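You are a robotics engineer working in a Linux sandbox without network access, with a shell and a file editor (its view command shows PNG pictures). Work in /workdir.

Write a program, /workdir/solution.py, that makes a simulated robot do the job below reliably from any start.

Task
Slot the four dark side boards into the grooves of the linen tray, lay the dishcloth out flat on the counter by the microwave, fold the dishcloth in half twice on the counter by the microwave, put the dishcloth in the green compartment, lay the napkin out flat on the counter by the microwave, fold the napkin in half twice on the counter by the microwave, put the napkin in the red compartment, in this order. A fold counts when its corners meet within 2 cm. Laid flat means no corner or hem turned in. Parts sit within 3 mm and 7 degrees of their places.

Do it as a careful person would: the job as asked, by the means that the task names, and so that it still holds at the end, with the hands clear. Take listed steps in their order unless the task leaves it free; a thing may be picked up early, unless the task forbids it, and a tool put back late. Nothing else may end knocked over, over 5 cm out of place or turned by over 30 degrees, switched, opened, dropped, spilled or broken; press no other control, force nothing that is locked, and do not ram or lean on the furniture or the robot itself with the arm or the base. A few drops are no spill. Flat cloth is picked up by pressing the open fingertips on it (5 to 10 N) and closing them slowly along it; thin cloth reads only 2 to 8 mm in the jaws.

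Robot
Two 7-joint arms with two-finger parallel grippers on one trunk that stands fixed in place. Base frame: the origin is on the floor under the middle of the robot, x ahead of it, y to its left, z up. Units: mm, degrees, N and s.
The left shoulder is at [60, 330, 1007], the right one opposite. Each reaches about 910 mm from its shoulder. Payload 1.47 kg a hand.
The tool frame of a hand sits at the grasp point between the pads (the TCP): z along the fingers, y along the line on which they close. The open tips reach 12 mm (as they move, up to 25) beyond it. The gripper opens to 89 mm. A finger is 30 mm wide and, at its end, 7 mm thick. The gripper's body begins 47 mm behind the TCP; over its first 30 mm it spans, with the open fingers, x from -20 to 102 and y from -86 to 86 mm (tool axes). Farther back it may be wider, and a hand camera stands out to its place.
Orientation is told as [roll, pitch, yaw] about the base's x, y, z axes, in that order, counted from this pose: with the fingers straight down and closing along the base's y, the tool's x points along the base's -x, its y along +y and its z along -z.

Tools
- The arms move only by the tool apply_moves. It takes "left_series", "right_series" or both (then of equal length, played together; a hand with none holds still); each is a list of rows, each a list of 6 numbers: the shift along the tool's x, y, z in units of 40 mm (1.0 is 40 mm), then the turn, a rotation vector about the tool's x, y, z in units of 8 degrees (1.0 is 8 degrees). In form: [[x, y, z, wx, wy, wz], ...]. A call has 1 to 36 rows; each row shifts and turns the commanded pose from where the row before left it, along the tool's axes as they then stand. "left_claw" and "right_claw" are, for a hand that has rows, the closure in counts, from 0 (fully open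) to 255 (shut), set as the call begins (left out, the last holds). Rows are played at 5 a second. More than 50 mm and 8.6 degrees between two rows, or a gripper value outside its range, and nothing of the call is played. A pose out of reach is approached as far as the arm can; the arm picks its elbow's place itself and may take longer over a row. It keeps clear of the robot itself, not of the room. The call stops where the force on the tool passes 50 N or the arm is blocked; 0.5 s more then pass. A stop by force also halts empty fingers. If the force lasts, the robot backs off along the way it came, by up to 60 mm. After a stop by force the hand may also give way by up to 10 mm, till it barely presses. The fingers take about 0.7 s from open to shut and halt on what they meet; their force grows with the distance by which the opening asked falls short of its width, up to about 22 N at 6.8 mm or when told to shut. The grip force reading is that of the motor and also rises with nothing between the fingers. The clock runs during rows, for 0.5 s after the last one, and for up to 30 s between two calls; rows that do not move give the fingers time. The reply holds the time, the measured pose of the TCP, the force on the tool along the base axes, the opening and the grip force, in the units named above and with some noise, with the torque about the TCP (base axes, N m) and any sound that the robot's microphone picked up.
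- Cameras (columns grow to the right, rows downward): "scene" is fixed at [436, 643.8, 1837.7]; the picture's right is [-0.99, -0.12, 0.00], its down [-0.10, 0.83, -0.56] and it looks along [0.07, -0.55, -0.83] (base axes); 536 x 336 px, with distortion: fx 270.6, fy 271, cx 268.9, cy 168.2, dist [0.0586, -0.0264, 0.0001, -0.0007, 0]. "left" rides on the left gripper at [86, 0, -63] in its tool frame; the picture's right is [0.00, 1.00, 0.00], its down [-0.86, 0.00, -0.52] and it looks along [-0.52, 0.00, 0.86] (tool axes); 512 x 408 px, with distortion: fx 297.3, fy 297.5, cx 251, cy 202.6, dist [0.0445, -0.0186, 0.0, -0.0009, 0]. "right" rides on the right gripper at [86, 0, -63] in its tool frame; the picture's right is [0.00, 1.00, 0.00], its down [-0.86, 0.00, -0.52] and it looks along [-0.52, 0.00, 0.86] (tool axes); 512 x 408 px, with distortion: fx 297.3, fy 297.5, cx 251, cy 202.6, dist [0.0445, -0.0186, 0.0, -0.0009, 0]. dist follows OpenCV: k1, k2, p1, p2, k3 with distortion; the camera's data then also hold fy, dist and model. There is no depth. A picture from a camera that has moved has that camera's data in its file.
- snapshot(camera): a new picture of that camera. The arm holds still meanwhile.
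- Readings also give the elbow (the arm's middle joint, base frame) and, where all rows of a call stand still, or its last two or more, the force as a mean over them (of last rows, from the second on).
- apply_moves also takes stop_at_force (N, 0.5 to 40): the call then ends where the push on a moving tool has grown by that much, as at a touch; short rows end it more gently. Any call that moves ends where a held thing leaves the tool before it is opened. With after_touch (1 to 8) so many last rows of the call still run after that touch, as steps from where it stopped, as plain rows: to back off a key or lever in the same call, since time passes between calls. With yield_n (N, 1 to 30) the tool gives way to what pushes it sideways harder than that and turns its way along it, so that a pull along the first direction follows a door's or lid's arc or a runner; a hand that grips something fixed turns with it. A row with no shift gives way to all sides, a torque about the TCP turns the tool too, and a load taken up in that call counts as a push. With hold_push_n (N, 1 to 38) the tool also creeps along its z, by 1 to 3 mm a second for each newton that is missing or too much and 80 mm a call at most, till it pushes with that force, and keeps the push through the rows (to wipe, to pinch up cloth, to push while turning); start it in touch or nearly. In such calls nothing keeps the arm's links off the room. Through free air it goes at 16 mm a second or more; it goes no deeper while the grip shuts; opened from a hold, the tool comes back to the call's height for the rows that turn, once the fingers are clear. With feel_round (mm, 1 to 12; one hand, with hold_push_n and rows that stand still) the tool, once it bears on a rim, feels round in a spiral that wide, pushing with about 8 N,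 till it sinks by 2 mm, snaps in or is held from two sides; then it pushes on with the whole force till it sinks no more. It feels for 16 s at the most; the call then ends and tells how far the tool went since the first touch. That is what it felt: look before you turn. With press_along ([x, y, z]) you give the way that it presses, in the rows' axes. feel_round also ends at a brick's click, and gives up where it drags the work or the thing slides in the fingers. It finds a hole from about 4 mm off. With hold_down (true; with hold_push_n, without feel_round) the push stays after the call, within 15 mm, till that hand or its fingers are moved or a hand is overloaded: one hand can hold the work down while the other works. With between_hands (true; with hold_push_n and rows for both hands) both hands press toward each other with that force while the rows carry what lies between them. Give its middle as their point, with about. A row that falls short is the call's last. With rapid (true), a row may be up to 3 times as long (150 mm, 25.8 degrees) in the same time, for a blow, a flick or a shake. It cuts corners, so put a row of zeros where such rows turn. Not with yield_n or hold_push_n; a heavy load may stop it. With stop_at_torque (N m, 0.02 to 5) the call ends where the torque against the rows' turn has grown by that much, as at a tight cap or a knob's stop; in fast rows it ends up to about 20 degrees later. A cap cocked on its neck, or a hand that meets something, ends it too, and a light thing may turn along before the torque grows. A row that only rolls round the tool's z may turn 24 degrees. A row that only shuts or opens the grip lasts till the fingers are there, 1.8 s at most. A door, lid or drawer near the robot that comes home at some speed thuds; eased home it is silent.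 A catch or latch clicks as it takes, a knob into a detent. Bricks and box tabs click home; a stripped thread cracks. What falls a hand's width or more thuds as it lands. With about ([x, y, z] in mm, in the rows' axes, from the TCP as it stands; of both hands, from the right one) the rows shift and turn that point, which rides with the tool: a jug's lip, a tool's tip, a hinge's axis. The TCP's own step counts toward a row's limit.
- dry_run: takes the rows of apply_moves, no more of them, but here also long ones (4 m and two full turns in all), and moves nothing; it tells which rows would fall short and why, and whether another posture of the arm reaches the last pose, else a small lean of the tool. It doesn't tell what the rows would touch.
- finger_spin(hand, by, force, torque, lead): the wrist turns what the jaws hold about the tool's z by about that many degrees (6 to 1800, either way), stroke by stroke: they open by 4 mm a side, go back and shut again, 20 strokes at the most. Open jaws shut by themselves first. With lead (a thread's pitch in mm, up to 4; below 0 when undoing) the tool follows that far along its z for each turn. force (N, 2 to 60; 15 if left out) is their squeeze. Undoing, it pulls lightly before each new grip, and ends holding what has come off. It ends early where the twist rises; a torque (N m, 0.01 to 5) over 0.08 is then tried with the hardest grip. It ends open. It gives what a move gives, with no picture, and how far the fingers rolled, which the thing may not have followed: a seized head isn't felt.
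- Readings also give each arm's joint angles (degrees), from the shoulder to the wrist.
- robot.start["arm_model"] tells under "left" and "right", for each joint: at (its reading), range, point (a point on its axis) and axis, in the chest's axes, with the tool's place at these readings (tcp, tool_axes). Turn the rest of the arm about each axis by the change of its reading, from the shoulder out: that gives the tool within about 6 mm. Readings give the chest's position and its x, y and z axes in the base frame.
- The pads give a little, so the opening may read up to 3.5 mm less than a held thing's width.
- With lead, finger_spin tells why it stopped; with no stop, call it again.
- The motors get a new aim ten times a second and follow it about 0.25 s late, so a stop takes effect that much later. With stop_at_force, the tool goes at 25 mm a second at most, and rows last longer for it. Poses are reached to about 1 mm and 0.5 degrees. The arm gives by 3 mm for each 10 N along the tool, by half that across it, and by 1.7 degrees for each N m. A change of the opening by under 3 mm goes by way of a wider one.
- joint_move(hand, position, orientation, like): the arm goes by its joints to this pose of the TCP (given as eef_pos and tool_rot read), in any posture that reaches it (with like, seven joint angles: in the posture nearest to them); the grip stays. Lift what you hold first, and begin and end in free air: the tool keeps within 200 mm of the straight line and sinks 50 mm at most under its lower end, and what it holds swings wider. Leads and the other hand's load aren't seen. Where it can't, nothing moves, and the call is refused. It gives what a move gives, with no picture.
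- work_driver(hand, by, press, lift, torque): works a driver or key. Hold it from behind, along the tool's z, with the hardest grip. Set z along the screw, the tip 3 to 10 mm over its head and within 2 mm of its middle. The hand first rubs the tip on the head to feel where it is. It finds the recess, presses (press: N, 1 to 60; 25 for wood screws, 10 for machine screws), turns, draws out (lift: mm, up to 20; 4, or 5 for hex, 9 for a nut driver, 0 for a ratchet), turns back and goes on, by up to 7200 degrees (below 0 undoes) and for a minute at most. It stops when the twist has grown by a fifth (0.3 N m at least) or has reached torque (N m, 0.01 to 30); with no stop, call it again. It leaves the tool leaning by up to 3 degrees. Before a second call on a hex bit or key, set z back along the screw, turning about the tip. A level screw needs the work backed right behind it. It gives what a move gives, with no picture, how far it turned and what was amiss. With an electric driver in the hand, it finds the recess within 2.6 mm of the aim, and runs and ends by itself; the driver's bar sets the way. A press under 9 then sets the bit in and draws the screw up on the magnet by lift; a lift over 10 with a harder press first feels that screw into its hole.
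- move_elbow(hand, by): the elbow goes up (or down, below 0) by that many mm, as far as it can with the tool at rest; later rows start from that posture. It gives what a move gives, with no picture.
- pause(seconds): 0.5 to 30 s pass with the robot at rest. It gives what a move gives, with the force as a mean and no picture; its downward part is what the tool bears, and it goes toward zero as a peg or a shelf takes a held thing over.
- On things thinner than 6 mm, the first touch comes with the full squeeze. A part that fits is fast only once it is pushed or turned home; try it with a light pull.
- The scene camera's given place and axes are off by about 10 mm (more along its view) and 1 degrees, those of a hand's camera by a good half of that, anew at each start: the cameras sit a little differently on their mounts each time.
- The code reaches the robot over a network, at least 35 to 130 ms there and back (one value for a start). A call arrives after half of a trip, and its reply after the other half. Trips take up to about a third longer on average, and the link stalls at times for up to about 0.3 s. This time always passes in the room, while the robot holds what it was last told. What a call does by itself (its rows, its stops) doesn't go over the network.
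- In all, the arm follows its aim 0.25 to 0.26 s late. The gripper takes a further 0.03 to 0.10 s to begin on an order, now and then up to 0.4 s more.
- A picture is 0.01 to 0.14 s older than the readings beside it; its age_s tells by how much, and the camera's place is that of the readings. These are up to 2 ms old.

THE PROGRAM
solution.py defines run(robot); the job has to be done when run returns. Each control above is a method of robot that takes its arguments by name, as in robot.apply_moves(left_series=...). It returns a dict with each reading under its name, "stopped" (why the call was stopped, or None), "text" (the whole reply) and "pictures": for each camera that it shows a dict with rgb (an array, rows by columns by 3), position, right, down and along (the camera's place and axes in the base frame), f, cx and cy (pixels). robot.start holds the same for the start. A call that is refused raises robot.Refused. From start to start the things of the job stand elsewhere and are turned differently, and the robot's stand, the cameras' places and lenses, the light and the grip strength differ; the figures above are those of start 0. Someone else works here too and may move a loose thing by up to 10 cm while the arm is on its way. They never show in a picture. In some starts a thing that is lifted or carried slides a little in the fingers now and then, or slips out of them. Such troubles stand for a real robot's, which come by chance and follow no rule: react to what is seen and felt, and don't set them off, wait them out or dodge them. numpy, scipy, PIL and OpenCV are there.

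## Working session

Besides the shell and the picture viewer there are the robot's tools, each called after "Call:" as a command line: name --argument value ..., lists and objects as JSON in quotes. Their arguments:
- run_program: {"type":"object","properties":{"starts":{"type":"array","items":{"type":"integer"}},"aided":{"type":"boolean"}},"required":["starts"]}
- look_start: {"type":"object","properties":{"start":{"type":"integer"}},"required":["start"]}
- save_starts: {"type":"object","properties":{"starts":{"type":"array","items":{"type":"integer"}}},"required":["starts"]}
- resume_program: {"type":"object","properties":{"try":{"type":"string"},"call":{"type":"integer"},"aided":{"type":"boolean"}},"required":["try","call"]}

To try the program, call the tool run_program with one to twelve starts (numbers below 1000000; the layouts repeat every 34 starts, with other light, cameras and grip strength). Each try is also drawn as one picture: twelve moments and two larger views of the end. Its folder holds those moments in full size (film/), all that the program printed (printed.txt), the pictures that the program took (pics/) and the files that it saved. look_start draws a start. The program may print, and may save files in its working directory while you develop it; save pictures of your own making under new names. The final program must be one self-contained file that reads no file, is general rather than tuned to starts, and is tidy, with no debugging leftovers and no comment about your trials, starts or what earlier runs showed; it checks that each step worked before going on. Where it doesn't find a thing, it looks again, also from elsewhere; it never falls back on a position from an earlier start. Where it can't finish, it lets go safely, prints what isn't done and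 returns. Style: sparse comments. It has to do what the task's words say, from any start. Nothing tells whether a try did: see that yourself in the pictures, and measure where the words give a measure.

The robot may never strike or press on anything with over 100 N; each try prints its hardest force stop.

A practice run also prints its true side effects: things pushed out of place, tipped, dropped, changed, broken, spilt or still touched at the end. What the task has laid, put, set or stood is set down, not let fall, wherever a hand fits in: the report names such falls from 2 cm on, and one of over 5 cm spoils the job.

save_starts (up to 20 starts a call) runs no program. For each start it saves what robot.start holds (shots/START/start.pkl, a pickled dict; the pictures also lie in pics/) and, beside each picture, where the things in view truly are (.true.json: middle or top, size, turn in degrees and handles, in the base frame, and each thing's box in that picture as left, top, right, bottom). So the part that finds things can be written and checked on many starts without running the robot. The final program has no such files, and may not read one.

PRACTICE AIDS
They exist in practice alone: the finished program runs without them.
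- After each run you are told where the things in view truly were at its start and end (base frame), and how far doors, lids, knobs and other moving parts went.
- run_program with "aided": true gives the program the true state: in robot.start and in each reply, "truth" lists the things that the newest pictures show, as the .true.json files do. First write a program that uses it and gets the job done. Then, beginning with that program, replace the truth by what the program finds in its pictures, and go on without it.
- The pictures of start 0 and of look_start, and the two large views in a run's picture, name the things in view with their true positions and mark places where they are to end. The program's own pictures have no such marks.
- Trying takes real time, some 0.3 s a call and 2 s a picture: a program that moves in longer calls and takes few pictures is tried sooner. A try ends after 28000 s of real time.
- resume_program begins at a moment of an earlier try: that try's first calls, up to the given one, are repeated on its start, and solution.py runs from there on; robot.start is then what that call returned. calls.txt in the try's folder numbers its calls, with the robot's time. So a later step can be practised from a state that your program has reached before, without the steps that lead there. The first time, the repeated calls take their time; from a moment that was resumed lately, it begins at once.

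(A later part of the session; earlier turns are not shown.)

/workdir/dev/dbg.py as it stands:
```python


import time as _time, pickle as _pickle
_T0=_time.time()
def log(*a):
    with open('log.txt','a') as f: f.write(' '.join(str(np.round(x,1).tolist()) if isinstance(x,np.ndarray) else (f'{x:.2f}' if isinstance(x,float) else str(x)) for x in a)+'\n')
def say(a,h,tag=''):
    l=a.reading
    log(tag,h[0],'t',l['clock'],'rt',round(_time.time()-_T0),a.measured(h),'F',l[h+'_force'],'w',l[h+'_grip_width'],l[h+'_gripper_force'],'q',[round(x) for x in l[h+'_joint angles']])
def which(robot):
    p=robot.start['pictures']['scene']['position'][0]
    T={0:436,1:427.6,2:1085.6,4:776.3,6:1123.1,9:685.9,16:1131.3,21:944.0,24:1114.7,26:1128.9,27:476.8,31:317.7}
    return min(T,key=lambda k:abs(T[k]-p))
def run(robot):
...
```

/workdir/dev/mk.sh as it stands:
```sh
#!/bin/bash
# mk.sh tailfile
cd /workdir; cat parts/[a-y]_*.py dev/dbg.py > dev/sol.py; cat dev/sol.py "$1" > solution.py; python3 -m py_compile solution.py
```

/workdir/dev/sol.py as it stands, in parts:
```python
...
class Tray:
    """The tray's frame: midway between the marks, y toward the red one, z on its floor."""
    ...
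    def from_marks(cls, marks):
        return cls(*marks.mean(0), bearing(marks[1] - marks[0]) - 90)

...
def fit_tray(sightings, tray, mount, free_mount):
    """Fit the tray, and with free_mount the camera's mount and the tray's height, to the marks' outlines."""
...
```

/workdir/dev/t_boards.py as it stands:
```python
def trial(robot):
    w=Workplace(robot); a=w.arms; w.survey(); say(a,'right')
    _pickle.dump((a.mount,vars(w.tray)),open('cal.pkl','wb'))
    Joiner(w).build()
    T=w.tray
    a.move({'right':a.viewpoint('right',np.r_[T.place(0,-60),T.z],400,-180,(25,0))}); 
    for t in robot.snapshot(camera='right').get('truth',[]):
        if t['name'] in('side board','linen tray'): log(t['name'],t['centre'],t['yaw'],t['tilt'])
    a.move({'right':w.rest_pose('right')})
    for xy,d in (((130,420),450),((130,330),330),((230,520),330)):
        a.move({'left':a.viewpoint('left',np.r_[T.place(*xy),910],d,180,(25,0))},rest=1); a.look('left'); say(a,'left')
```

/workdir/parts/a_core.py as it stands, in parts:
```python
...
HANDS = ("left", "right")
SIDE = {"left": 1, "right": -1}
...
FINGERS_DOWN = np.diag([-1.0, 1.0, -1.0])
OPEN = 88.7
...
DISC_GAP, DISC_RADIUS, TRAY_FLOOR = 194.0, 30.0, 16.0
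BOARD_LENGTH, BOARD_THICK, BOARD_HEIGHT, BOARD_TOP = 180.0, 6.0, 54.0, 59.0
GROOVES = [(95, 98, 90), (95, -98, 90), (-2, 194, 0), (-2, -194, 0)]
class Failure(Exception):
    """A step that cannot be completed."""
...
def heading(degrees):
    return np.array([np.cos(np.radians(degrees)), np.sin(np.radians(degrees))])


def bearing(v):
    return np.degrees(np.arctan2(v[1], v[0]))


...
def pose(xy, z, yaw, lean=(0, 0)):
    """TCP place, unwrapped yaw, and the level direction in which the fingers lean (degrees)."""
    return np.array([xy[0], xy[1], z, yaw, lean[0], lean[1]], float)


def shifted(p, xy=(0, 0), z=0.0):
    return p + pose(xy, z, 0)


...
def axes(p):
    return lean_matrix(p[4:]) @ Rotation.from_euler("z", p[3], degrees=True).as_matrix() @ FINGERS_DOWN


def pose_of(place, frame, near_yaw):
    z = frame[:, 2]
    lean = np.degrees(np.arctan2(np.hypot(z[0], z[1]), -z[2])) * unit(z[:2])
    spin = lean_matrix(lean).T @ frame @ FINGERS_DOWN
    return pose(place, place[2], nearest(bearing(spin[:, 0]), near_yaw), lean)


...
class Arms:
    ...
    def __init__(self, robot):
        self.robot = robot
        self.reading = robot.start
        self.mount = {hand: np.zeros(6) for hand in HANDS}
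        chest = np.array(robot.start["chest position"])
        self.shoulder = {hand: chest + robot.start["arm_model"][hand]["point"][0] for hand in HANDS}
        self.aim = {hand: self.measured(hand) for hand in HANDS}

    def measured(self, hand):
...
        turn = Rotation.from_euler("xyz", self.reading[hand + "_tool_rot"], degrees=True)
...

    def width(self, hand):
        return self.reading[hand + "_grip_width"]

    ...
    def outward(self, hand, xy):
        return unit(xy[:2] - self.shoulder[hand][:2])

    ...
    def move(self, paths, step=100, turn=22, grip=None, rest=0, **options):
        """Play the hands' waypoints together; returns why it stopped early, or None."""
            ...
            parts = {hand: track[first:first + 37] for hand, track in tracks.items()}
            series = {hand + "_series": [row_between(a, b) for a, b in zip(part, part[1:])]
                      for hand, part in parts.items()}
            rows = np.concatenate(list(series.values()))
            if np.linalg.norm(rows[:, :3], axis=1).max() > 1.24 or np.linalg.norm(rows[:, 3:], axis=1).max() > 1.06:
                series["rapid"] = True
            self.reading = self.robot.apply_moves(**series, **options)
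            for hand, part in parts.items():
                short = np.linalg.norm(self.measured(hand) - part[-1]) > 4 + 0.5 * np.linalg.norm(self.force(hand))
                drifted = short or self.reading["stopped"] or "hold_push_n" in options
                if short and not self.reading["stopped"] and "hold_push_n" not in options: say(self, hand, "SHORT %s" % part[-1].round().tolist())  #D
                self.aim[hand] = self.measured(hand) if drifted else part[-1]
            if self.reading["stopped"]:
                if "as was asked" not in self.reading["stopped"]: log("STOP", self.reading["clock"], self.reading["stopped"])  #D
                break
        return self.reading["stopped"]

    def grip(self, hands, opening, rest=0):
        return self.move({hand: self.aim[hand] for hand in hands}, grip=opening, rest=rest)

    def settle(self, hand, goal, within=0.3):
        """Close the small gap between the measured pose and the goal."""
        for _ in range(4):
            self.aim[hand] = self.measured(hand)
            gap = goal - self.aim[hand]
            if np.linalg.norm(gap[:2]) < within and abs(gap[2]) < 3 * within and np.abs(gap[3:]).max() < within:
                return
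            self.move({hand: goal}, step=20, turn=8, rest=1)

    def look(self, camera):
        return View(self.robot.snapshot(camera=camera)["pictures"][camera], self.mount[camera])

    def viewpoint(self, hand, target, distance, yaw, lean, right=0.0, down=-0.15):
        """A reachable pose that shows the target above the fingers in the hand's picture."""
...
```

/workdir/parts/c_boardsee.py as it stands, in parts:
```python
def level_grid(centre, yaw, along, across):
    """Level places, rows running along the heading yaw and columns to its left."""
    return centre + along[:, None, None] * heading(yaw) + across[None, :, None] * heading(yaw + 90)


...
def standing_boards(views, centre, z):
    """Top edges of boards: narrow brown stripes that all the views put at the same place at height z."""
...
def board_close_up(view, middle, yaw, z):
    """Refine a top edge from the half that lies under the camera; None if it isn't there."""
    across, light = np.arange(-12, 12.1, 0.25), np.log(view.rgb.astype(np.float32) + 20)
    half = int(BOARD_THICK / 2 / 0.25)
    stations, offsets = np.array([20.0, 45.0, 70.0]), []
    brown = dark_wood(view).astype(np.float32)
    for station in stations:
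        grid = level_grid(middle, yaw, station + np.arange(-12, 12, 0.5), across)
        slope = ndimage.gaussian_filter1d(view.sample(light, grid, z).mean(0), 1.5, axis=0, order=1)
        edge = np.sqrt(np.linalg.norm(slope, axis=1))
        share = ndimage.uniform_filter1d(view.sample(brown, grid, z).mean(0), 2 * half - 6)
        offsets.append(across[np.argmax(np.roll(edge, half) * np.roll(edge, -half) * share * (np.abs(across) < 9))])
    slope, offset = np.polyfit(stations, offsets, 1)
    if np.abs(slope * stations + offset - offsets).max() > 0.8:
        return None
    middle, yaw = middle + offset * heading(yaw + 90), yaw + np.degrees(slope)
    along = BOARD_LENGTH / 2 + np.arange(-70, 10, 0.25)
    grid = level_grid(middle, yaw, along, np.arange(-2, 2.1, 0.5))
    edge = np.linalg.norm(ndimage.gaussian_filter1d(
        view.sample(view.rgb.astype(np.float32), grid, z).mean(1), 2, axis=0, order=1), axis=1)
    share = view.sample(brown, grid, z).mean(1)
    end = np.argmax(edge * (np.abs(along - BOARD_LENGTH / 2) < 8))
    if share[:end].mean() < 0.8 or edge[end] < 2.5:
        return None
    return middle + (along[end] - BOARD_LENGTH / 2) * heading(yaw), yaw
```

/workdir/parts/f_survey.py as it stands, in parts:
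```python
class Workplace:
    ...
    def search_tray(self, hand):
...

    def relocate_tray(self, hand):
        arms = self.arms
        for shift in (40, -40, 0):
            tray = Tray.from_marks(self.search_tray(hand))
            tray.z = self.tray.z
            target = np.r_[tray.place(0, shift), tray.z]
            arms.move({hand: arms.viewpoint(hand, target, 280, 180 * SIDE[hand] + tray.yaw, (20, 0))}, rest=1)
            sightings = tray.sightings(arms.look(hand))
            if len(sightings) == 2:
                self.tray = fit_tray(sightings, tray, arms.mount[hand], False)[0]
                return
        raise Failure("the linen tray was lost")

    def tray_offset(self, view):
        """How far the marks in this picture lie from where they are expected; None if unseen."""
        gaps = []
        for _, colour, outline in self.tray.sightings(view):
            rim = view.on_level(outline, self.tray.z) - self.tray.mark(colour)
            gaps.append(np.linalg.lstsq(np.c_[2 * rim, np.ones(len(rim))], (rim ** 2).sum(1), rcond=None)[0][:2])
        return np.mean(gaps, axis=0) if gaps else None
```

```bash
cd /workdir; cat runs/008_start3/log.txt | cut -c1-330; for s in 13 14 33; do echo; cat runs/008_start$s/log.txt | sed 's/ [rl] t .* F / F /; s/ q .*//' | grep -v -e '^\[' -e '^  board' -e ^grip -e '^ F'| cut -c1-130; done
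```

```text
SHORT [460.0, 360.0, 1177.0, 180.0, 0.0, 0.0] l t 2.40 rt 3 [459.3, 361.4, 1177.8, -179.7, -0.3, -0.0] F [-1.0, 0.5, -0.1] w 88.70 0.20 q [26, -12, -26, 94, -5, 98, 1]
SHORT [460.0, -360.0, 1177.0, -180.0, 0.0, 0.0] r t 2.40 rt 3 [460.4, -359.6, 1177.3, 179.6, 0.2, -0.1] F [-0.4, 0.6, 0.8] w 88.70 0.00 q [23, -12, -22, 94, -5, 97, 1]
SHORT [477.0, 7.0, 1215.0, 180.0, 23.0, -20.0] l t 6.20 rt 7 [470.3, 160.2, 1195.5, -337.5, 12.5, -10.9] F [0.3, 0.2, -0.3] w 88.70 0.10 q [-112, -75, 32, 93, 87, 141, 175]
SHORT [513.0, -147.0, 1149.0, 100.0, 14.0, -13.0] l t 7.10 rt 9 [469.8, 160.1, 1195.9, -337.5, 12.6, -10.8] F [0.1, -0.7, -0.8] w 88.70 0.10 q [-112, -75, 32, 93, 87, 141, 175]
SHORT [578.0, 3.0, 1155.0, 150.0, 9.0, -8.0] l t 8.00 rt 11 [469.9, 160.1, 1195.9, -337.5, 12.6, -10.8] F [0.3, -0.4, -0.2] w 88.70 0.10 q [-112, -75, 32, 93, 87, 141, 175]
SHORT [522.0, -68.0, 1030.0, 180.0, 19.0, -16.0] l t 8.90 rt 12 [469.9, 160.1, 1195.9, -337.5, 12.6, -10.8] F [-0.7, 1.3, -0.3] w 88.70 0.10 q [-112, -75, 32, 93, 87, 141, 175]
SHORT [522.0, -127.0, 1169.0, 200.0, 15.0, -13.0] l t 9.80 rt 14 [469.8, 160.1, 1195.9, -337.5, 12.6, -10.8] F [-0.3, 0.3, -0.5] w 88.70 0.00 q [-112, -75, 32, 93, 87, 141, 175]
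SHORT [537.0, 30.0, 1118.0, 255.0, 11.0, -10.0] l t 10.70 rt 16 [469.9, 160.1, 1195.9, -337.5, 12.6, -10.8] F [-0.1, 0.2, 0.1] w 88.70 0.10 q [-112, -75, 32, 93, 87, 141, 175]
SHORT [510.0, 150.0, 1267.0, 180.0, 20.0, 0.0] l t 11.60 rt 19 [469.9, 160.1, 1195.9, -337.5, 12.6, -10.8] F [0.1, -1.0, 0.1] w 88.70 0.10 q [-112, -75, 32, 93, 87, 141, 175]
SHORT [510.0, 30.0, 1267.0, 180.0, 20.0, 0.0] l t 12.40 rt 21 [469.9, 160.1, 1195.9, -337.5, 12.6, -10.8] F [0.1, -0.3, -0.5] w 88.70 0.00 q [-112, -75, 32, 93, 87, 141, 175]
SHORT [510.0, 270.0, 1267.0, 180.0, 20.0, 0.0] l t 13.30 rt 23 [469.9, 160.1, 1195.9, -337.5, 12.6, -10.8] F [0.2, 0.0, 0.1] w 88.70 0.00 q [-112, -75, 32, 93, 87, 141, 175]
SHORT [580.0, 150.0, 1267.0, 180.0, 20.0, 0.0] l t 14.20 rt 26 [469.9, 160.1, 1195.9, -337.5, 12.6, -10.8] F [0.1, -0.1, 0.3] w 88.70 0.00 q [-112, -75, 32, 93, 87, 141, 175]
SHORT [580.0, 30.0, 1267.0, 180.0, 24.0, -2.0] l t 15.10 rt 27 [469.9, 160.1, 1195.9, -337.5, 12.6, -10.8] F [0.3, -0.2, 0.2] w 88.70 0.00 q [-112, -75, 32, 93, 87, 141, 175]
SHORT [580.0, 270.0, 1267.0, 180.0, 20.0, 0.0] l t 16.00 rt 29 [469.9, 160.1, 1195.9, -337.5, 12.6, -10.8] F [-0.3, 0.2, 0.0] w 88.70 0.10 q [-112, -75, 32, 93, 87, 141, 175]

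SHORT [460.0, 360.0, 1177.0, 180.0, 0.0, 0.0] F [-0.2, -0.6, -0.2] w 88.80 0.00
SHORT [460.0, -360.0, 1177.0, -180.0, 0.0, 0.0] F [0.3, -0.7, -0.2] w 88.80 0.00
SHORT [448.0, -38.0, 1213.0, 180.0, 20.0, -22.0] F [-0.1, 0.3, 0.3] w 88.80 0.00
SHORT [469.0, -192.0, 1151.0, 100.0, 14.0, -15.0] F [-0.4, -0.9, -0.1] w 88.80 0.10
SHORT [539.0, -50.0, 1153.0, 150.0, 8.0, -9.0] F [0.1, 0.2, -0.1] w 88.80 0.10
SHORT [484.0, -120.0, 1030.0, 180.0, 17.0, -18.0] F [0.1, -0.6, -0.1] w 88.80 0.00
SHORT [480.0, -171.0, 1170.0, 200.0, 15.0, -16.0] F [-0.5, 0.2, 0.8] w 88.80 0.10
SHORT [499.0, -22.0, 1115.0, 255.0, 10.0, -11.0] F [-0.4, 0.5, -0.5] w 88.80 0.00
SHORT [510.0, 150.0, 1267.0, 180.0, 20.0, 0.0] F [0.0, -0.4, 0.1] w 88.80 0.10
SHORT [510.0, 30.0, 1267.0, 180.0, 20.0, 0.0] F [-0.9, 0.5, -0.6] w 88.80 0.00
SHORT [510.0, 270.0, 1267.0, 180.0, 20.0, 0.0] F [0.3, 0.4, 0.5] w 88.80 0.10
SHORT [580.0, 150.0, 1267.0, 180.0, 20.0, 0.0] F [-1.2, 0.3, -0.1] w 88.80 0.00
SHORT [580.0, 30.0, 1267.0, 180.0, 24.0, -2.0] F [0.7, 0.0, 0.3] w 88.80 0.00
SHORT [580.0, 270.0, 1267.0, 180.0, 20.0, 0.0] F [-0.8, -0.7, 0.4] w 88.80 0.10

SHORT [460.0, 360.0, 1177.0, 180.0, 0.0, 0.0] F [-0.9, 0.8, -0.1] w 89.00 0.00
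SHORT [398.0, -70.0, 1219.0, 180.0, 18.0, -24.0] F [0.0, -0.8, 0.6] w 89.00 0.10
SHORT [412.0, -232.0, 1161.0, 100.0, 12.0, -17.0] F [-0.7, 0.2, 0.3] w 89.00 0.10
SHORT [484.0, -98.0, 1161.0, 150.0, 6.0, -8.0] F [0.4, -0.1, 0.7] w 89.00 0.00
SHORT [423.0, -161.0, 1038.0, 180.0, 15.0, -20.0] F [0.7, 0.3, -0.8] w 89.00 0.10
SHORT [423.0, -207.0, 1179.0, 200.0, 13.0, -18.0] F [-0.2, 0.3, -0.3] w 89.00 0.00
SHORT [437.0, -62.0, 1120.0, 255.0, 9.0, -12.0] F [-0.8, 0.5, 0.9] w 89.00 0.00
SHORT [510.0, 150.0, 1267.0, 180.0, 20.0, 0.0] F [0.1, -0.1, -0.5] w 89.00 0.20
SHORT [510.0, 30.0, 1267.0, 180.0, 20.0, 0.0] F [0.3, -0.6, 0.0] w 89.00 0.20
SHORT [510.0, 270.0, 1267.0, 180.0, 20.0, 0.0] F [0.1, 0.8, 0.1] w 89.00 0.10
SHORT [580.0, 150.0, 1267.0, 180.0, 20.0, 0.0] F [0.4, -0.2, 0.6] w 89.00 0.00
SHORT [580.0, 30.0, 1267.0, 180.0, 24.0, -2.0] F [-1.1, 0.6, 0.0] w 89.00 0.10
SHORT [580.0, 270.0, 1267.0, 180.0, 20.0, 0.0] F [0.0, 0.2, 0.2] w 89.00 0.00

SHORT [460.0, 360.0, 1177.0, 180.0, 0.0, 0.0] F [-0.2, -0.2, 0.0] w 88.90 0.00
SHORT [460.0, -360.0, 1177.0, -180.0, 0.0, 0.0] F [0.0, 0.1, 0.2] w 88.70 0.00
SHORT [427.0, 56.0, 1226.0, 180.0, 23.0, -20.0] F [-0.1, 0.6, 0.2] w 88.90 0.00
SHORT [473.0, -109.0, 1159.0, 100.0, 11.0, -10.0] F [0.6, -0.2, -0.6] w 88.90 0.10
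SHORT [534.0, 47.0, 1168.0, 150.0, 8.0, -7.0] F [0.5, 0.1, 0.2] w 88.90 0.00
SHORT [472.0, -18.0, 1041.0, 180.0, 19.0, -16.0] F [0.0, 0.5, -0.7] w 88.90 0.20
SHORT [490.0, -94.0, 1179.0, 200.0, 11.0, -9.0] F [-0.2, -0.9, 0.1] w 88.90 0.00
SHORT [485.0, 80.0, 1128.0, 255.0, 11.0, -10.0] F [0.0, 0.1, -0.4] w 88.90 0.00
SHORT [510.0, 150.0, 1267.0, 180.0, 20.0, 0.0] F [0.0, 0.7, -0.4] w 88.90 0.10
SHORT [510.0, 30.0, 1267.0, 180.0, 20.0, 0.0] F [-0.5, 0.7, 0.3] w 88.90 0.10
SHORT [510.0, 270.0, 1267.0, 180.0, 20.0, 0.0] F [0.6, 0.6, -0.5] w 88.90 0.00
SHORT [580.0, 150.0, 1267.0, 180.0, 20.0, 0.0] F [-0.6, -0.1, 0.3] w 88.90 0.10
SHORT [580.0, 30.0, 1267.0, 180.0, 24.0, -2.0] F [-0.5, -0.3, -0.6] w 88.90 0.20
SHORT [580.0, 270.0, 1267.0, 180.0, 20.0, 0.0] F [0.5, -0.3, 0.2] w 88.90 0.10
```

```bash
cd /workdir; python3 - <<'E'
s=open('parts/a_core.py').read()
a=s.index("        self.aim = {}\n"); b=s.index("    def width(")
s=s[:a]+'''        self.aim = {hand: self.measured(hand) for hand in HANDS}

    def measured(self, hand):
        place = self.reading[hand + "_eef_pos"]
        turn = Rotation.from_euler("xyz", self.reading[hand + "_tool_rot"], degrees=True)
        wound = SIDE[hand] * (self.reading[hand + "_joint angles"][6] + 180)
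        return pose_of(place, turn.as_matrix() @ FINGERS_DOWN, bearing(self.outward(hand, place)) + wound)

'''+s[b:]
open('parts/a_core.py','w').write(s)
E
cat >> dev/dbg.py <<'E'
def run(robot):
    import traceback
    try: trial(robot)
    except Exception: log(traceback.format_exc()[-600:])
E
sed -i 's/^def run(robot)/def trial(robot)/' dev/t_boards.py; dev/mk.sh dev/t_boards.py
```

```text
(no output)
```

Call:
run_program --starts '[3]' --aided true

```text
start 3: the program ran to its end; ended at 160 s after 118 calls; force stops 0; side effects: none; picture: runs/009_start3/film.png
truly, at the start (base frame, mm): side board middle [530.0, -336.0, 942.0], turned 5.0 degrees; side board middle [533.0, -370.0, 942.0], turned 5.0 degrees; side board middle [536.0, -404.0, 942.0], turned 5.0 degrees; side board middle [539.0, -438.0, 942.0], turned 5.0 degrees; dishcloth middle [681.0, 200.0, 929.0], its own corners [[641.0, 293.0, 929.0], [749.0, 229.0, 911.0], [743.0, 196.0, 920.0], [566.0, 221.0, 911.0]], 26% lying open; counter by the microwave top [680.0, 300.0, 910.0], turned -90.0 degrees; green compartment top [552.0, -192.0, 926.0], turned -90.0 degrees; napkin middle [825.0, 443.0, 933.0], its own corners [[836.0, 419.0, 911.0], [801.0, 338.0, 913.0], [846.0, 374.0, 911.0], [826.0, 527.0, 911.0]], 20% lying open; red compartment top [552.0, 2.0, 926.0], turned -90.0 degrees; linen tray middle [555.0, -95.0, 933.0], turned -90.0 degrees; slotted rack middle [535.0, -387.0, 918.0], turned -85.0 degrees
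truly, at the end (base frame, mm): side board middle [650.0, -1.0, 942.0], turned 90.0 degrees; side board middle [648.0, -198.0, 947.0], turned 89.0 degrees; side board middle [550.0, -293.0, 942.0], turned 0.0 degrees; dishcloth middle [681.0, 200.0, 929.0], its own corners [[641.0, 293.0, 929.0], [749.0, 229.0, 911.0], [743.0, 196.0, 920.0], [566.0, 221.0, 911.0]], 26% lying open; counter by the microwave top [680.0, 300.0, 910.0], turned -90.0 degrees; green compartment top [551.0, -195.0, 926.0], turned -90.0 degrees; napkin middle [825.0, 443.0, 933.0], its own corners [[836.0, 419.0, 911.0], [801.0, 338.0, 913.0], [846.0, 374.0, 911.0], [826.0, 527.0, 911.0]], 20% lying open; slotted rack middle [535.0, -387.0, 918.0], turned -85.0 degrees; microwave door middle [968.0, 346.0, 1052.0], turned to 0.0 degrees (shut 0.0, open 100.0); cheddar strip middle [507.0, -522.0, 920.0], turned -2.0 degrees; cheddar strip middle [603.0, -522.0, 920.0], turned 2.0 degrees; ham strip middle [507.0, -594.0, 921.0], turned -2.0 degrees; linen tray middle [555.0, -98.0, 933.0], turned -90.0 degrees; ham strip middle [603.0, -594.0, 921.0], turned 2.0 degrees; microwave power dial middle [940.0, 116.0, 1105.0], turned to 180.0 degrees (shut 0.0, open 180.0); filling tray middle [555.0, -630.0, 914.0], turned -90.0 degrees
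truly, parts that move: left cabinet drawer slides from 0 (shut) to 475 (open) mm: 0 at the start, 0 to 0 on the way, 0 at the end; microwave power dial turns from 0 (shut) to 180 (open) degrees: 180 at the start, 180 to 180 on the way, 180 at the end; microwave timer dial turns from 0 (shut) to 300 (open) degrees: 0 at the start, 0 to 0 on the way, 0 at the end; microwave door turns from 0 (shut) to 100 (open) degrees: 0 at the start, 0 to 0 on the way, 0 at the end
```

```bash
cd /workdir; cat $(ls -d runs/*_start3 | tail -1)/log.txt | cut -c1-260 | head -50
```

```text
SHORT [477.0, 7.0, 1215.0, 180.0, 23.0, -20.0] l t 4.10 rt 5 [474.9, 4.9, 1211.1, 179.8, 22.3, -19.6] F [0.3, 0.1, -0.4] w 88.70 0.10 q [40, -11, -2, 100, 2, 61, 37]
SHORT [513.0, -147.0, 1149.0, 100.0, 14.0, -13.0] l t 6.10 rt 8 [514.8, -145.4, 1153.2, 99.9, 14.7, -12.6] F [-0.3, 0.0, 0.2] w 88.70 0.10 q [44, 25, 5, 59, -5, 77, -32]
SHORT [522.0, -127.0, 1169.0, 200.0, 15.0, -13.0] l t 11.80 rt 17 [526.1, -127.0, 1169.7, 200.3, 15.0, -13.2] F [-0.1, 0.8, 0.3] w 88.70 0.10 q [46, 24, -2, 58, 0, 78, 65]
SHORT [537.0, 30.0, 1118.0, 255.0, 11.0, -10.0] l t 14.10 rt 21 [532.4, 28.7, 1117.6, 254.8, 11.1, -9.8] F [0.2, -0.3, -0.4] w 88.70 0.00 q [41, 5, -10, 91, 4, 70, 105]
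calib left 11 [553.5, -95.6] 925.96 0.05 [4.5, -0.0, -12.1, 0.3, 0.2, 0.2] 0.18
calib right 12 [554.2, -96.2] 926.27 -0.04 [-0.1, 6.5, 1.0, 0.3, 0.4, -0.0] 0.21
 r t 25.50 rt 39 [530.1, -213.4, 1124.6, -255.2, 13.6, 6.5] F [-0.5, 0.2, 0.4] w 88.70 0.00 q [31, -11, -17, 107, 0, 69, 90]
  board 0.98 [530.7, -338.0] 5.00
  board 0.98 [536.5, -404.7] 5.00
  board 0.97 [533.5, -370.9] 5.00
  board 0.95 [538.4, -437.7] 5.00
closeup [6.9, 1.9, -0.3]
gripped [ 0.2  0.1 -0.2  0.1  0.2 -0.1] r t 35.70 rt 53 [533.7, -336.3, 973.1, -175.2, 15.2, 1.2] F [-0.3, 0.6, 0.9] w 6.10 27.40 q [47, -14, -46, 131, -13, 44, 4]
offset [-0.1, -0.2]
over [-0.1  0.1 15.5 -0.1  0.2 -0.1] r t 45.10 rt 65 [649.1, -2.2, 988.8, -90.1, 0.2, 14.9] F [-0.2, 0.3, -0.5] w 6.10 27.60 q [41, 40, -28, 63, 33, 77, -77]
down [-0.1  0.1  9.5 -0.1  0.1 -0.2] r t 46.90 rt 67 [649.1, -2.2, 982.8, -90.1, 0.1, 14.8] F [0.0, -0.2, 1.6] w 6.10 27.00 q [41, 40, -28, 64, 32, 76, -77]
felt [ 1.1  7.2  2.7 -1.6 -0.2  0.4] r t 64.90 rt 94 [650.3, 4.9, 976.0, -91.6, -0.2, 15.4] F [-3.4, 0.7, 9.1] w 6.10 26.80 q [40, 41, -25, 63, 31, 75, -74]
["right joints allow a turn about the tool's z of: [260.0, -110.0]", 'the right tool went since the first touch: [0.9, 4.6, -1.6]']
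SHORT [650.0, 5.0, 1016.0, -92.0, -0.0, 15.0] r t 67.40 rt 98 [651.8, 2.6, 1010.0, -91.6, 0.3, 14.9] F [0.2, -0.4, 0.3] w 22.00 0.10 q [38, 41, -24, 57, 30, 81, -72]
seated [-0.1, -1.7, -2.0]
closeup [5.0, 0.5, -0.3]
gripped [ 0.3 -0.1  0.6 -0.2  0.5  0.1] r t 77.30 rt 108 [534.8, -370.8, 973.9, -175.5, 15.4, 1.3] F [0.6, 0.5, 1.5] w 6.00 26.80 q [41, -13, -45, 130, -9, 44, -3]
offset [-5.3, 0.4]
over [ 0.5 -0.1 15.1  0.2 -0.4  0.2] r t 86.50 rt 121 [644.3, -197.7, 988.4, -89.8, -0.4, 15.2] F [-0.6, -0.2, -1.0] w 6.00 26.80 q [36, 28, -38, 83, 33, 77, -98]
down [-0.4 -0.  11.7  0.3 -0.5  0.5] r t 88.00 rt 123 [643.4, -197.6, 985.0, -89.7, -0.5, 15.5] F [0.3, 0.1, 0.2] w 6.00 27.30 q [36, 28, -38, 84, 33, 76, -98]
STOP 92.90 stopped in row 3 (right hand): it sank and bears again, or is held from two sides; the commanded pose is now the measured one
felt [ 1.8  4.5  5.4 -1.  -0.3 -1. ] r t 92.90 rt 131 [645.6, -193.1, 978.7, -91.0, -0.3, 14.0] F [0.1, -0.2, 1.1] w 6.00 27.30 q [36, 28, -37, 84, 32, 75, -96]
["right joints allow a turn about the tool's z of: [280.0, -80.0]", 'the right tool went since the first touch: [1.4, 3.7, -6.3]', 'stopped in row 3 (right hand): it sank and bears again, or is held from two sides; the commanded pose is now the measured one']
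seated [-4.3, 3.3, -0.9]
closeup [5.7, 0.3, -0.3]
gripped [-0.1  0.1  0.3  0.1  0.2 -0.2] r t 101.00 rt 141 [538.2, -404.7, 973.6, -175.2, 15.2, 1.1] F [-0.2, 0.2, -0.3] w 5.90 27.00 q [42, -12, -50, 128, -8, 44, -8]
offset [-0.5, 0.5]
over [ 0.6 -0.1 15.2 -0.1 -0.  -0.3] r t 111.00 rt 155 [548.4, 98.3, 988.5, -180.1, 15.0, -0.3] F [0.0, 0.6, 0.0] w 5.90 27.20 q [59, 28, -20, 81, -2, 62, 44]
down [ 0.2 -0.3 10.5 -0.1 -0.  -0.3] r t 112.40 rt 157 [548.0, 98.1, 983.8, -180.1, 15.0, -0.3] F [0.7, 0.4, 0.7] w 5.90 26.30 q [59, 28, -19, 82, -2, 61, 44]
STOP 126.70 stopped in row 3 (right hand): it sank and bears again, or is held from two sides; the commanded pose is now the measured one
felt [ 8.7 -3.1 -1.7 -0.3  0.1  0.1] r t 126.70 rt 181 [556.5, 95.3, 971.6, -180.4, 15.1, 0.1] F [0.1, -0.8, -0.7] w 5.90 26.80 q [58, 29, -18, 82, -2, 59, 43]
["right joints allow a turn about the tool's z of: [150.0, -230.0]", 'the right tool went since the first touch: [7.3, -3.7, -10.4]', 'stopped in row 3 (right hand): it sank and bears again, or is held from two sides; the commanded pose is now the measured one
seated [5.5, -2.8, 0.0]
closeup [0.5, -0.1, -0.3]
gripped [-0.2  0.6 -0.2 -0.   0.2 -0.2] r t 139.00 rt 196 [534.7, -437.5, 973.1, -175.3, 15.2, 1.0] F [0.3, -0.1, -0.3] w 6.00 27.10 q [36, -10, -49, 128, -5, 44, -15]
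offset [-0.7, -2.9]
over [-0.1 -1.  15.3 -0.1  0.3  0.2] r t 147.40 rt 207 [547.0, -294.0, 988.6, -180.2, 15.3, 0.1] F [-0.9, -0.6, -0.7] w 6.00 27.00 q [39, -9, -33, 126, -9, 46, 11]
down [-0.5  0.  -0.1 -0.2  0.2  0.2] r t 150.10 rt 210 [546.6, -293.0, 973.2, -180.3, 15.2, 0.2] F [0.2, 1.0, 0.4] w 6.00 27.20 q [39, -8, -33, 128, -8, 44, 11]
seated [6.7, -3.6, 0.6]
SHORT [486.0, -157.0, 1233.0, -180.0, 25.0, 0.0] r t 153.60 rt 216 [487.1, -161.0, 1230.6, -179.9, 25.1, -0.2] F [-0.4, 0.4, 0.9] w 22.20 0.10 q [41, -17, -11, 99, -16, 76, 31]
side board [650.0, -1.0, 942.0] 90.00 0
side board [648.0, -198.0, 947.0] 89.00 4
side board [554.0, 96.0, 942.0] 0.00 0
side board [550.0, -293.0, 942.0] 0.00 0
linen tray [555.0, -98.0, 933.0] -90.00 0
```

```bash
cd /workdir; python3 - <<'E'
s=open('parts/a_core.py').read()
s=s.replace("> 4 + 0.5 * np","> 9 + 0.5 * np")
a=s.index("    def settle("); b=s.index("    def look(")
s=s[:a]+'''    def settle(self, hand, goal, point, within=0.3):
        """Nudge the hand until a point that rides with it is level with where the goal would put it."""
        local = axes(goal).T @ (point - goal[:3])
        for _ in range(4):
            now = self.measured(hand)
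            gap = (point - now[:3] - axes(now) @ local)[:2]
            if np.linalg.norm(gap) < within:
                break
            self.move({hand: shifted(self.aim[hand], gap)})

'''+s[b:]
open('parts/a_core.py','w').write(s)
s=open('parts/f_survey.py').read()
a=s.index("    def relocate_tray("); b=s.index("    def tray_offset(")
s=s[:a]+'''    def relocate_tray(self, hand):
        arms, tray = self.arms, self.tray
        for shift in (0, 0, 40, -40):
            target = np.r_[tray.place(0, shift), tray.z]
            above = arms.viewpoint(hand, target, 260, 180 * SIDE[hand] + tray.yaw, 20 * heading(tray.yaw))
            arms.move({hand: above}, step=45, turn=14, rest=1)
            sightings = tray.sightings(arms.look(hand))
            if len(sightings) == 2:
                self.tray = fit_tray(sightings, tray, arms.mount[hand], False)[0]
                log("tray", self.tray.xy, self.tray.yaw)  #D
                return
            tray = Tray.from_marks(self.search_tray(hand))
            tray.z = self.tray.z
        raise Failure("the linen tray was lost")

'''+s[b:]
open('parts/f_survey.py','w').write(s)
s=open('parts/c_boardsee.py').read()
s=s.replace("stations, offsets = np.array([20.0, 45.0, 70.0]), []","stations, offsets = np.array([35.0, 53.0, 71.0]), []").replace("station + np.arange(-12, 12, 0.5)","station + np.arange(-9, 9, 0.5)")
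s=s.replace('''    slope, offset = np.polyfit(stations, offsets, 1)
    if np.abs(slope * stations + offset - offsets).max() > 0.8:
        return None
    middle, yaw = middle + offset * heading(yaw + 90), yaw + np.degrees(slope)
''','''    if np.ptp(offsets) > 1.6:
        return None
    middle = middle + np.mean(offsets) * heading(yaw + 90)
''').replace("heading(yaw), yaw\n","heading(yaw)\n").replace("Refine a top edge from","Refine a top edge's middle from")
open('parts/c_boardsee.py','w').write(s)
E
cat > parts/g_boards.py <<'E'


class Joiner:
    """Moves the side boards from the rack into the tray's grooves with the right hand."""

    HAND = "right"
    LEAN, DIP, CARRY = 20.0, 2.5, 72.0
    GRASP = np.array([6.0, 4.0])

    def __init__(self, place):
        self.place, self.arms = place, place.arms
        self.top = place.counter + BOARD_TOP
        self.depth = TRAY_FLOOR + BOARD_HEIGHT - BOARD_TOP
        self.grasp = self.GRASP.copy()
        self.waiting = []

    def holding(self, middle, yaw, rise=0.0, dip=0.0):
        """The hand's pose with the held board's top edge at middle, raised, and dipped at its near end."""
        ahead = self.grasp[0] - np.radians(dip) * (BOARD_HEIGHT + self.grasp[1])
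        return pose(middle + ahead * heading(yaw), self.top + self.grasp[1] + rise, yaw - 180,
                    (self.LEAN + dip) * heading(yaw))

    def has_board(self):
        return 2 < self.arms.width(self.HAND) < 8

    def find_boards(self):
        arms, tray = self.arms, self.place.tray
        for spot in ((0, -290), (90, -330), (0, -420), (140, -150)):
            centre, views = tray.place(*spot), []
            for lean in (-10, 10):
                above = arms.viewpoint(self.HAND, np.r_[centre, self.top], 310, -180, (25, lean))
                arms.move({self.HAND: above}, grip=OPEN, rest=1)
                views.append(arms.look(self.HAND))
            boards = [(middle, yaw) for middle, yaw in standing_boards(views, centre, self.top)
                      if min(np.linalg.norm(middle - tray.place(x, y)) for x, y, _ in GROOVES) > 15]
            if boards:
                return sorted(boards, key=lambda board: np.linalg.norm(board[0] - tray.xy))
        raise Failure("no side board was found")

    def fetch(self):
        arms, hand = self.arms, self.HAND
        self.grasp = self.GRASP.copy()
        for _ in range(5):
            self.waiting = self.waiting or self.find_boards()
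            middle, yaw = self.waiting.pop(0)
            ahead = middle + 15 * heading(yaw)
            arms.move({hand: [self.holding(ahead, yaw, self.CARRY), self.holding(ahead, yaw, 36)]},
                      step=[80, 30], grip=22, rest=1)
            rough = middle  #D
            middle = board_close_up(arms.look(hand), middle, yaw, self.top)
            log("closeup", None if middle is None else middle - rough)  #D
            if middle is not None:
                path = [self.holding(middle, yaw, 29), self.holding(middle, yaw)]
                if not arms.move({hand: path}, step=5, stop_at_force=5):
                    arms.grip([hand], 0)
                    if self.has_board():
                        now = arms.measured(hand)
                        self.grasp = np.array([(now[:2] - middle) @ heading(yaw), now[2] - self.top])
                        arms.move({hand: [shifted(arms.aim[hand], z=z) for z in (16, self.CARRY)]}, step=[6, 30])
                        if self.has_board():
                            return
                    arms.grip([hand], 22)
            arms.move({hand: shifted(arms.aim[hand], z=60)}, step=30)
            self.waiting = []
        raise Failure("a side board could not be picked up")

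    def line_up(self, groove):
        """Hover over the groove, and measure it and the held board in one picture."""
        arms, hand = self.arms, self.HAND
        for _ in range(3):
            tray = self.place.tray
            middle, yaw = tray.place(*groove[:2]), tray.yaw + groove[2]
            arms.move({hand: self.holding(middle, yaw, self.CARRY)}, step=45, turn=14, rest=1)
            view = arms.look(hand)
            offset = self.place.tray_offset(view)
            if offset is not None and np.linalg.norm(offset) < 2:
                now = arms.measured(hand)
                held = board_close_up(view, now[:2] - self.grasp[0] * heading(yaw), yaw, now[2] - self.grasp[1])
                log("offset", offset, "grasp", self.grasp, "inhand", None if held is None else np.array([heading(yaw), heading(yaw + 90)]) @ (now[:2] - held))  #D
                if held is not None:
                    self.grasp[0] = (now[:2] - held) @ heading(yaw)
                return middle + offset, yaw
            self.place.relocate_tray(hand)
        raise Failure("the linen tray keeps moving")

    def slot(self, middle, yaw):
        """Dip the near corner into the groove, slide it to the groove's end, and lower the rest."""
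        arms, hand = self.arms, self.HAND
        drop = np.radians(self.DIP) * (BOARD_LENGTH / 2 + self.grasp[0])

        def dipped(along, aside, corner_height):
            return self.holding(middle + along * heading(yaw) + aside * heading(yaw + 90), yaw,
                                self.depth + drop + corner_height, self.DIP)

        for aside in (0, 0.8, -0.8, 1.6, -1.6):
            corner = middle + (3 - BOARD_LENGTH / 2) * heading(yaw) + aside * heading(yaw + 90)
            arms.aim[hand] = arms.measured(hand)
            arms.move({hand: [dipped(3, aside, 6), dipped(3, aside, 2)]}, step=[25, 4])
            arms.settle(hand, dipped(3, aside, 2), np.r_[corner, self.place.tray.z + 2], 0.45)
            arms.aim[hand] = dipped(3, aside, 2 + arms.measured(hand)[2] - dipped(3, aside, 2)[2])
            arms.move({hand: dipped(3, aside, -4.5)}, step=2, stop_at_force=2.5)
            say(arms, hand, "corner %s" % (arms.measured(hand) - dipped(3, 0, 0)).round(1))  #D
            if arms.measured(hand)[2] < dipped(3, aside, -2.2)[2]:
                break
        else:
            return False
        for along in (-1.5, -3):
            arms.move({hand: dipped(along, aside, -4.5)}, step=2)
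            say(arms, hand, "slid %s" % (arms.measured(hand) - dipped(0, 0, 0)).round(1))  #D
            level = self.holding(middle + (along + 1) * heading(yaw) + aside * heading(yaw + 90), yaw)
            arms.move({hand: [dipped(along, aside, -9.3), shifted(level, z=1.5), shifted(level, z=-3)]},
                      step=2, turn=1, stop_at_force=6)
            say(arms, hand, "down %s" % (arms.measured(hand) - level).round(1))  #D
            if arms.measured(hand)[2] < level[2] + 4:
                return True
        return False

    def release_and_press(self, middle, yaw):
        """Let go, and press on the top edge to feel that the board is home."""
        arms, hand = self.arms, self.HAND
        arms.grip([hand], 18)
        over = pose(middle, self.top + 36, yaw - 180, self.LEAN * heading(yaw))
        arms.move({hand: [shifted(arms.aim[hand], z=34), over]}, step=20)
        arms.move({hand: [over, over, shifted(over, z=-16)]}, step=3, grip=0, stop_at_force=4)
        say(arms, hand, "pressed %.1f" % (arms.measured(hand)[2] - self.top))  #D
        arms.move({hand: shifted(over, z=20)})

    def build(self):
        for groove in GROOVES:
            self.fetch()
            middle, yaw = self.line_up(groove)
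            if not self.slot(middle, yaw):
                raise Failure("slot")
            self.release_and_press(middle, yaw)
            self.place.relocate_tray(self.HAND)
E
dev/mk.sh dev/t_boards.py; cat > dev/lg.sh <<'E'
#!/bin/bash
# lg.sh start [width]
cat $(ls -d /workdir/runs/*_start$1* | grep -E "_start$1(\$|[^0-9])" | tail -1)/log.txt | sed -E 's/ rt [0-9]+ \[[^]]*\]//; s/ q \[.*//; s/  +/ /g' | cut -c1-${2:-150}
E
chmod +x dev/lg.sh
```

```text
(no output)
```

Call:
run_program --starts '[3,13]' --aided true

```text
start 3: the program ran to its end; ended at 84 s after 72 calls; force stops 0; side effects: ln board1 is still touched; picture: runs/010_start3/film.png
truly, at the start (base frame, mm): side board middle [530.0, -336.0, 942.0], turned 5.0 degrees; side board middle [533.0, -370.0, 942.0], turned 5.0 degrees; side board middle [536.0, -404.0, 942.0], turned 5.0 degrees; side board middle [539.0, -438.0, 942.0], turned 5.0 degrees; dishcloth middle [681.0, 200.0, 929.0], its own corners [[641.0, 293.0, 929.0], [749.0, 229.0, 911.0], [743.0, 196.0, 920.0], [566.0, 221.0, 911.0]], 26% lying open; counter by the microwave top [680.0, 300.0, 910.0], turned -90.0 degrees; green compartment top [552.0, -192.0, 926.0], turned -90.0 degrees; napkin middle [825.0, 443.0, 933.0], its own corners [[836.0, 419.0, 911.0], [801.0, 338.0, 913.0], [846.0, 374.0, 911.0], [826.0, 527.0, 911.0]], 20% lying open; red compartment top [552.0, 2.0, 926.0], turned -90.0 degrees; linen tray middle [555.0, -95.0, 933.0], turned -90.0 degrees; slotted rack middle [535.0, -387.0, 918.0], turned -85.0 degrees
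truly, at the end (base frame, mm): side board middle [650.0, 1.0, 942.0], turned 90.0 degrees; side board middle [651.0, -200.0, 956.0], turned 90.0 degrees; side board middle [536.0, -404.0, 942.0], turned 5.0 degrees; side board middle [539.0, -438.0, 942.0], turned 5.0 degrees; dishcloth middle [681.0, 200.0, 929.0], its own corners [[641.0, 293.0, 929.0], [749.0, 229.0, 911.0], [743.0, 196.0, 920.0], [566.0, 221.0, 911.0]], 26% lying open; counter by the microwave top [680.0, 300.0, 910.0], turned -90.0 degrees; green compartment top [552.0, -193.0, 926.0], turned -90.0 degrees; napkin middle [825.0, 443.0, 933.0], its own corners [[836.0, 419.0, 911.0], [801.0, 338.0, 913.0], [846.0, 374.0, 911.0], [826.0, 527.0, 911.0]], 20% lying open; red compartment top [553.0, 1.0, 926.0], turned -90.0 degrees; bread slice middle [762.0, -219.0, 928.0]; linen tray middle [556.0, -96.0, 933.0], turned -90.0 degrees; bread slice middle [760.0, -63.0, 928.0]; plastic board middle [820.0, -140.0, 915.0], turned -90.0 degrees; slotted rack middle [535.0, -388.0, 918.0], turned -85.0 degrees; cheese slice middle [875.0, -215.0, 923.0]; ham slice middle [871.0, -61.0, 923.0]
truly, parts that move: microwave power dial turns from 0 (shut) to 180 (open) degrees: 180 at the start, 180 to 180 on the way, 180 at the end; microwave timer dial turns from 0 (shut) to 300 (open) degrees: 0 at the start, 0 to 0 on the way, 0 at the end

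start 13: the program ran to its end; ended at 161 s after 138 calls; force stops 0; side effects: ln board3 is still touched; picture: runs/010_start13/film.png
truly, at the start (base frame, mm): side board middle [499.0, -389.0, 942.0], turned 4.0 degrees; side board middle [501.0, -423.0, 942.0], turned 4.0 degrees; side board middle [503.0, -457.0, 942.0], turned 4.0 degrees; side board middle [505.0, -490.0, 942.0], turned 4.0 degrees; dishcloth middle [631.0, 150.0, 929.0], its own corners [[591.0, 243.0, 929.0], [699.0, 179.0, 911.0], [693.0, 146.0, 920.0], [516.0, 171.0, 911.0]], 26% lying open; counter by the microwave top [630.0, 250.0, 910.0], turned -90.0 degrees; green compartment top [502.0, -242.0, 926.0], turned -90.0 degrees; napkin middle [775.0, 393.0, 933.0], its own corners [[786.0, 369.0, 911.0], [751.0, 288.0, 913.0], [796.0, 324.0, 911.0], [776.0, 477.0, 911.0]], 20% lying open; red compartment top [502.0, -48.0, 926.0], turned -90.0 degrees; ham strip middle [457.0, -644.0, 921.0], turned -2.0 degrees; cheddar strip middle [457.0, -572.0, 920.0], turned -2.0 degrees; tomato slice middle [457.0, -716.0, 921.0], turned -2.0 degrees; filling tray middle [505.0, -680.0, 914.0], turned -90.0 degrees; mozzarella slice middle [457.0, -788.0, 921.0], turned -2.0 degrees; ham strip middle [553.0, -644.0, 921.0], turned 2.0 degrees; cheddar strip middle [553.0, -572.0, 920.0], turned 2.0 degrees
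truly, at the end (base frame, mm): side board middle [597.0, -47.0, 942.0], turned 91.0 degrees; side board middle [599.0, -243.0, 942.0], turned 91.0 degrees; side board middle [499.0, 48.0, 942.0], turned 0.0 degrees; side board middle [496.0, -342.0, 957.0], turned 0.0 degrees; dishcloth middle [631.0, 150.0, 929.0], its own corners [[591.0, 243.0, 929.0], [699.0, 179.0, 911.0], [693.0, 146.0, 920.0], [516.0, 171.0, 911.0]], 26% lying open; green compartment top [501.0, -242.0, 926.0], turned -89.0 degrees; napkin middle [775.0, 393.0, 933.0], its own corners [[786.0, 369.0, 911.0], [751.0, 288.0, 913.0], [796.0, 324.0, 911.0], [776.0, 477.0, 911.0]], 20% lying open; red compartment top [500.0, -48.0, 926.0], turned -89.0 degrees; slotted rack middle [502.0, -439.0, 918.0], turned -87.0 degrees; linen tray middle [504.0, -145.0, 933.0], turned -89.0 degrees; bread slice middle [712.0, -269.0, 928.0]; cheddar strip middle [457.0, -572.0, 920.0], turned -2.0 degrees; cheddar strip middle [553.0, -572.0, 920.0], turned 2.0 degrees; high heat spatula middle [800.0, -455.0, 926.0], turned 177.0 degrees; ham strip middle [457.0, -644.0, 921.0], turned -2.0 degrees; ham strip middle [553.0, -644.0, 921.0], turned 2.0 degrees
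truly, parts that move: microwave power dial turns from 0 (shut) to 180 (open) degrees: 180 at the start, 180 to 180 on the way, 180 at the end; microwave timer dial turns from 0 (shut) to 300 (open) degrees: 0 at the start, 0 to 0 on the way, 0 at the end
```

```bash
cd /workdir; dev/lg.sh 3 | tail -n +8 | head -60; echo; dev/lg.sh 13 | grep -v -e slid -e ' board 0'| head -50
```

```text
closeup [2.0, 0.4]
offset [-0.0, 0.1] grasp [6.1, 3.9] inhand [9.3, 0.8]
corner [ 0.8 -0.3 -4.5 -0.2 -0.2 -0.2] r t 44.40 F [-1.0, -0.3, -0.3] w 6.00 26.50
slid [ 1.5 -1.2 -4.3 -0.2 -0.2 0. ] r t 45.60 F [-0.2, 2.0, 0.4] w 6.00 27.30
down [ 1.1 -1.2 0. 0.1 0.1 -0.1] r t 48.00 F [-0.4, -0.4, 3.9] w 6.00 27.30
pressed 27.7 r t 53.10 F [-0.4, -0.3, 1.4] w 0.10 22.00
tray [555.0, -97.4] -0.38
closeup [0.5, -0.5]
offset [-0.0, -0.3] grasp [4.1, 3.2] inhand [-1.7, 0.9]
corner [ 1.1 0.7 0.4 0.2 0. -0. ] r t 70.00 F [0.8, 0.4, 1.1] w 6.20 27.00
corner [-1. -1.2 0.1 0.2 0. 0.1] r t 73.80 F [0.4, -1.2, -0.3] w 6.20 27.60
corner [ 0.5 -0.1 -0.2 0.2 0. -0. ] r t 77.50 F [0.2, -0.1, 0.1] w 6.20 27.30
corner [-0.7 0.1 -0.1 -0.4 -0.3 -0.1] r t 82.00 F [-1.1, 0.0, 0.5] w 6.20 27.30
corner [ 1.5 -0.2 -0.5 0.2 0. -0.2] r t 84.40 F [0.4, 0.3, 0.0] w 6.20 27.00
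Traceback (most recent call last):
 File "solution.py", line 603, in run
 try: trial(robot)
 ~~~~~^^^^^^^
 File "solution.py", line 608, in trial
 Joiner(w).build()
 ~~~~~~~~~~~~~~~^^
 File "solution.py", line 585, in build
 raise Failure("slot")
<run_path>.Failure: slot


calib left 11 [503.7, -146.2] 925.58 0.01 [-3.9, 5.9, -6.5, -0.4, 0.5, -0.1] 0.19
calib right 12 [504.6, -145.6] 926.26 -0.15 [-7.1, -2.3, 6.7, -0.8, -0.1, -0.0] 0.18
 r t 24.90 F [-0.2, -0.2, -0.5] w 88.80 0.10
closeup None
closeup [3.7, 1.3]
offset [0.3, 0.6] grasp [6.4, 4.2] inhand [10.9, 0.8]
corner [ 0.3 -1. -1.9 -0.2 -0.2 0.2] r t 53.00 F [-0.8, -0.3, -0.7] w 6.00 21.20
corner [-1.4 0.6 -4.4 0.5 0.3 0. ] r t 57.80 F [-0.3, 0.4, 0.4] w 6.00 21.00
down [-0.3 0.4 0.2 0.3 0.2 0.2] r t 61.30 F [-0.8, -0.6, 5.5] w 6.00 21.30
pressed 27.8 r t 66.30 F [-0.4, -0.1, 1.0] w 0.00 17.70
tray [504.7, -146.4] -0.21
closeup [3.2, 1.0]
offset [0.7, 1.0] grasp [4.9, 3.6] inhand [8.6, 1.0]
corner [ 0.2 -0.5 -4.6 -0.6 0. -0.2] r t 85.70 F [-2.4, -0.2, 0.0] w 6.00 21.70
down [ 0.3 -0.9 -0.1 -0. 0.1 0.2] r t 89.20 F [-1.5, -0.9, 4.4] w 6.00 21.10
pressed 27.7 r t 94.30 F [0.0, 0.4, 0.8] w 0.20 17.40
tray [505.2, -146.8] -0.22
closeup [4.0, 0.8]
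offset [-0.4, 0.2] grasp [6.1, 3.2] inhand [6.1, 0.5]
corner [-0.1 -0.4 -1.8 0. 0.2 0. ] r t 113.60 F [0.0, -0.1, -0.8] w 6.00 21.10
corner [ 1.6 0.5 -3.3 -0. -0.2 -0.1] r t 119.10 F [0.3, 0.2, -1.5] w 6.00 20.80
down [ 0.7 0.4 -0.2 0. 0.1 0.1] r t 122.60 F [-1.0, -2.1, 3.1] w 6.00 21.40
pressed 27.4 r t 127.20 F [0.4, 0.1, 0.8] w 0.00 17.80
tray [503.3, -146.1] 0.42
closeup [3.5, 0.5]
offset [0.3, -0.0] grasp [3.5, 4.3] inhand [-1.7, 0.1]
corner [ 0.2 -0.6 0.3 -0.2 -0.2 -0.2] r t 144.70 F [-0.7, 0.6, -0.6] w 5.80 20.70
corner [-0.3 0.4 0.6 -0.3 0.1 -0. ] r t 148.40 F [-0.1, -0.8, 0.3] w 5.80 21.40
corner [ 0.4 -0.1 0.5 0.2 0.1 0.2] r t 153.70 F [1.4, -0.3, 0.6] w 5.80 21.20
corner [-0.7 1.8 0.3 0.2 -0. 0.2] r t 155.80 F [0.3, -0.7, 0.6] w 5.80 21.00
corner [ 0.6 -2.2 -0.2 -0.3 -0.1 -0. ] r t 161.20 F [0.2, -1.0, 0.4] w 5.80 20.80
Traceback (most recent call last):
 File "solution.py", line 603, in run
 try: trial(robot)
 ~~~~~^^^^^^^
 File "solution.py", line 608, in trial
 Joiner(w).build()
 ~~~~~~~~~~~~~~~^^
 File "solution.py", line 585, in build
 raise Failure("slot")
<run_path>.Failure: slot
```

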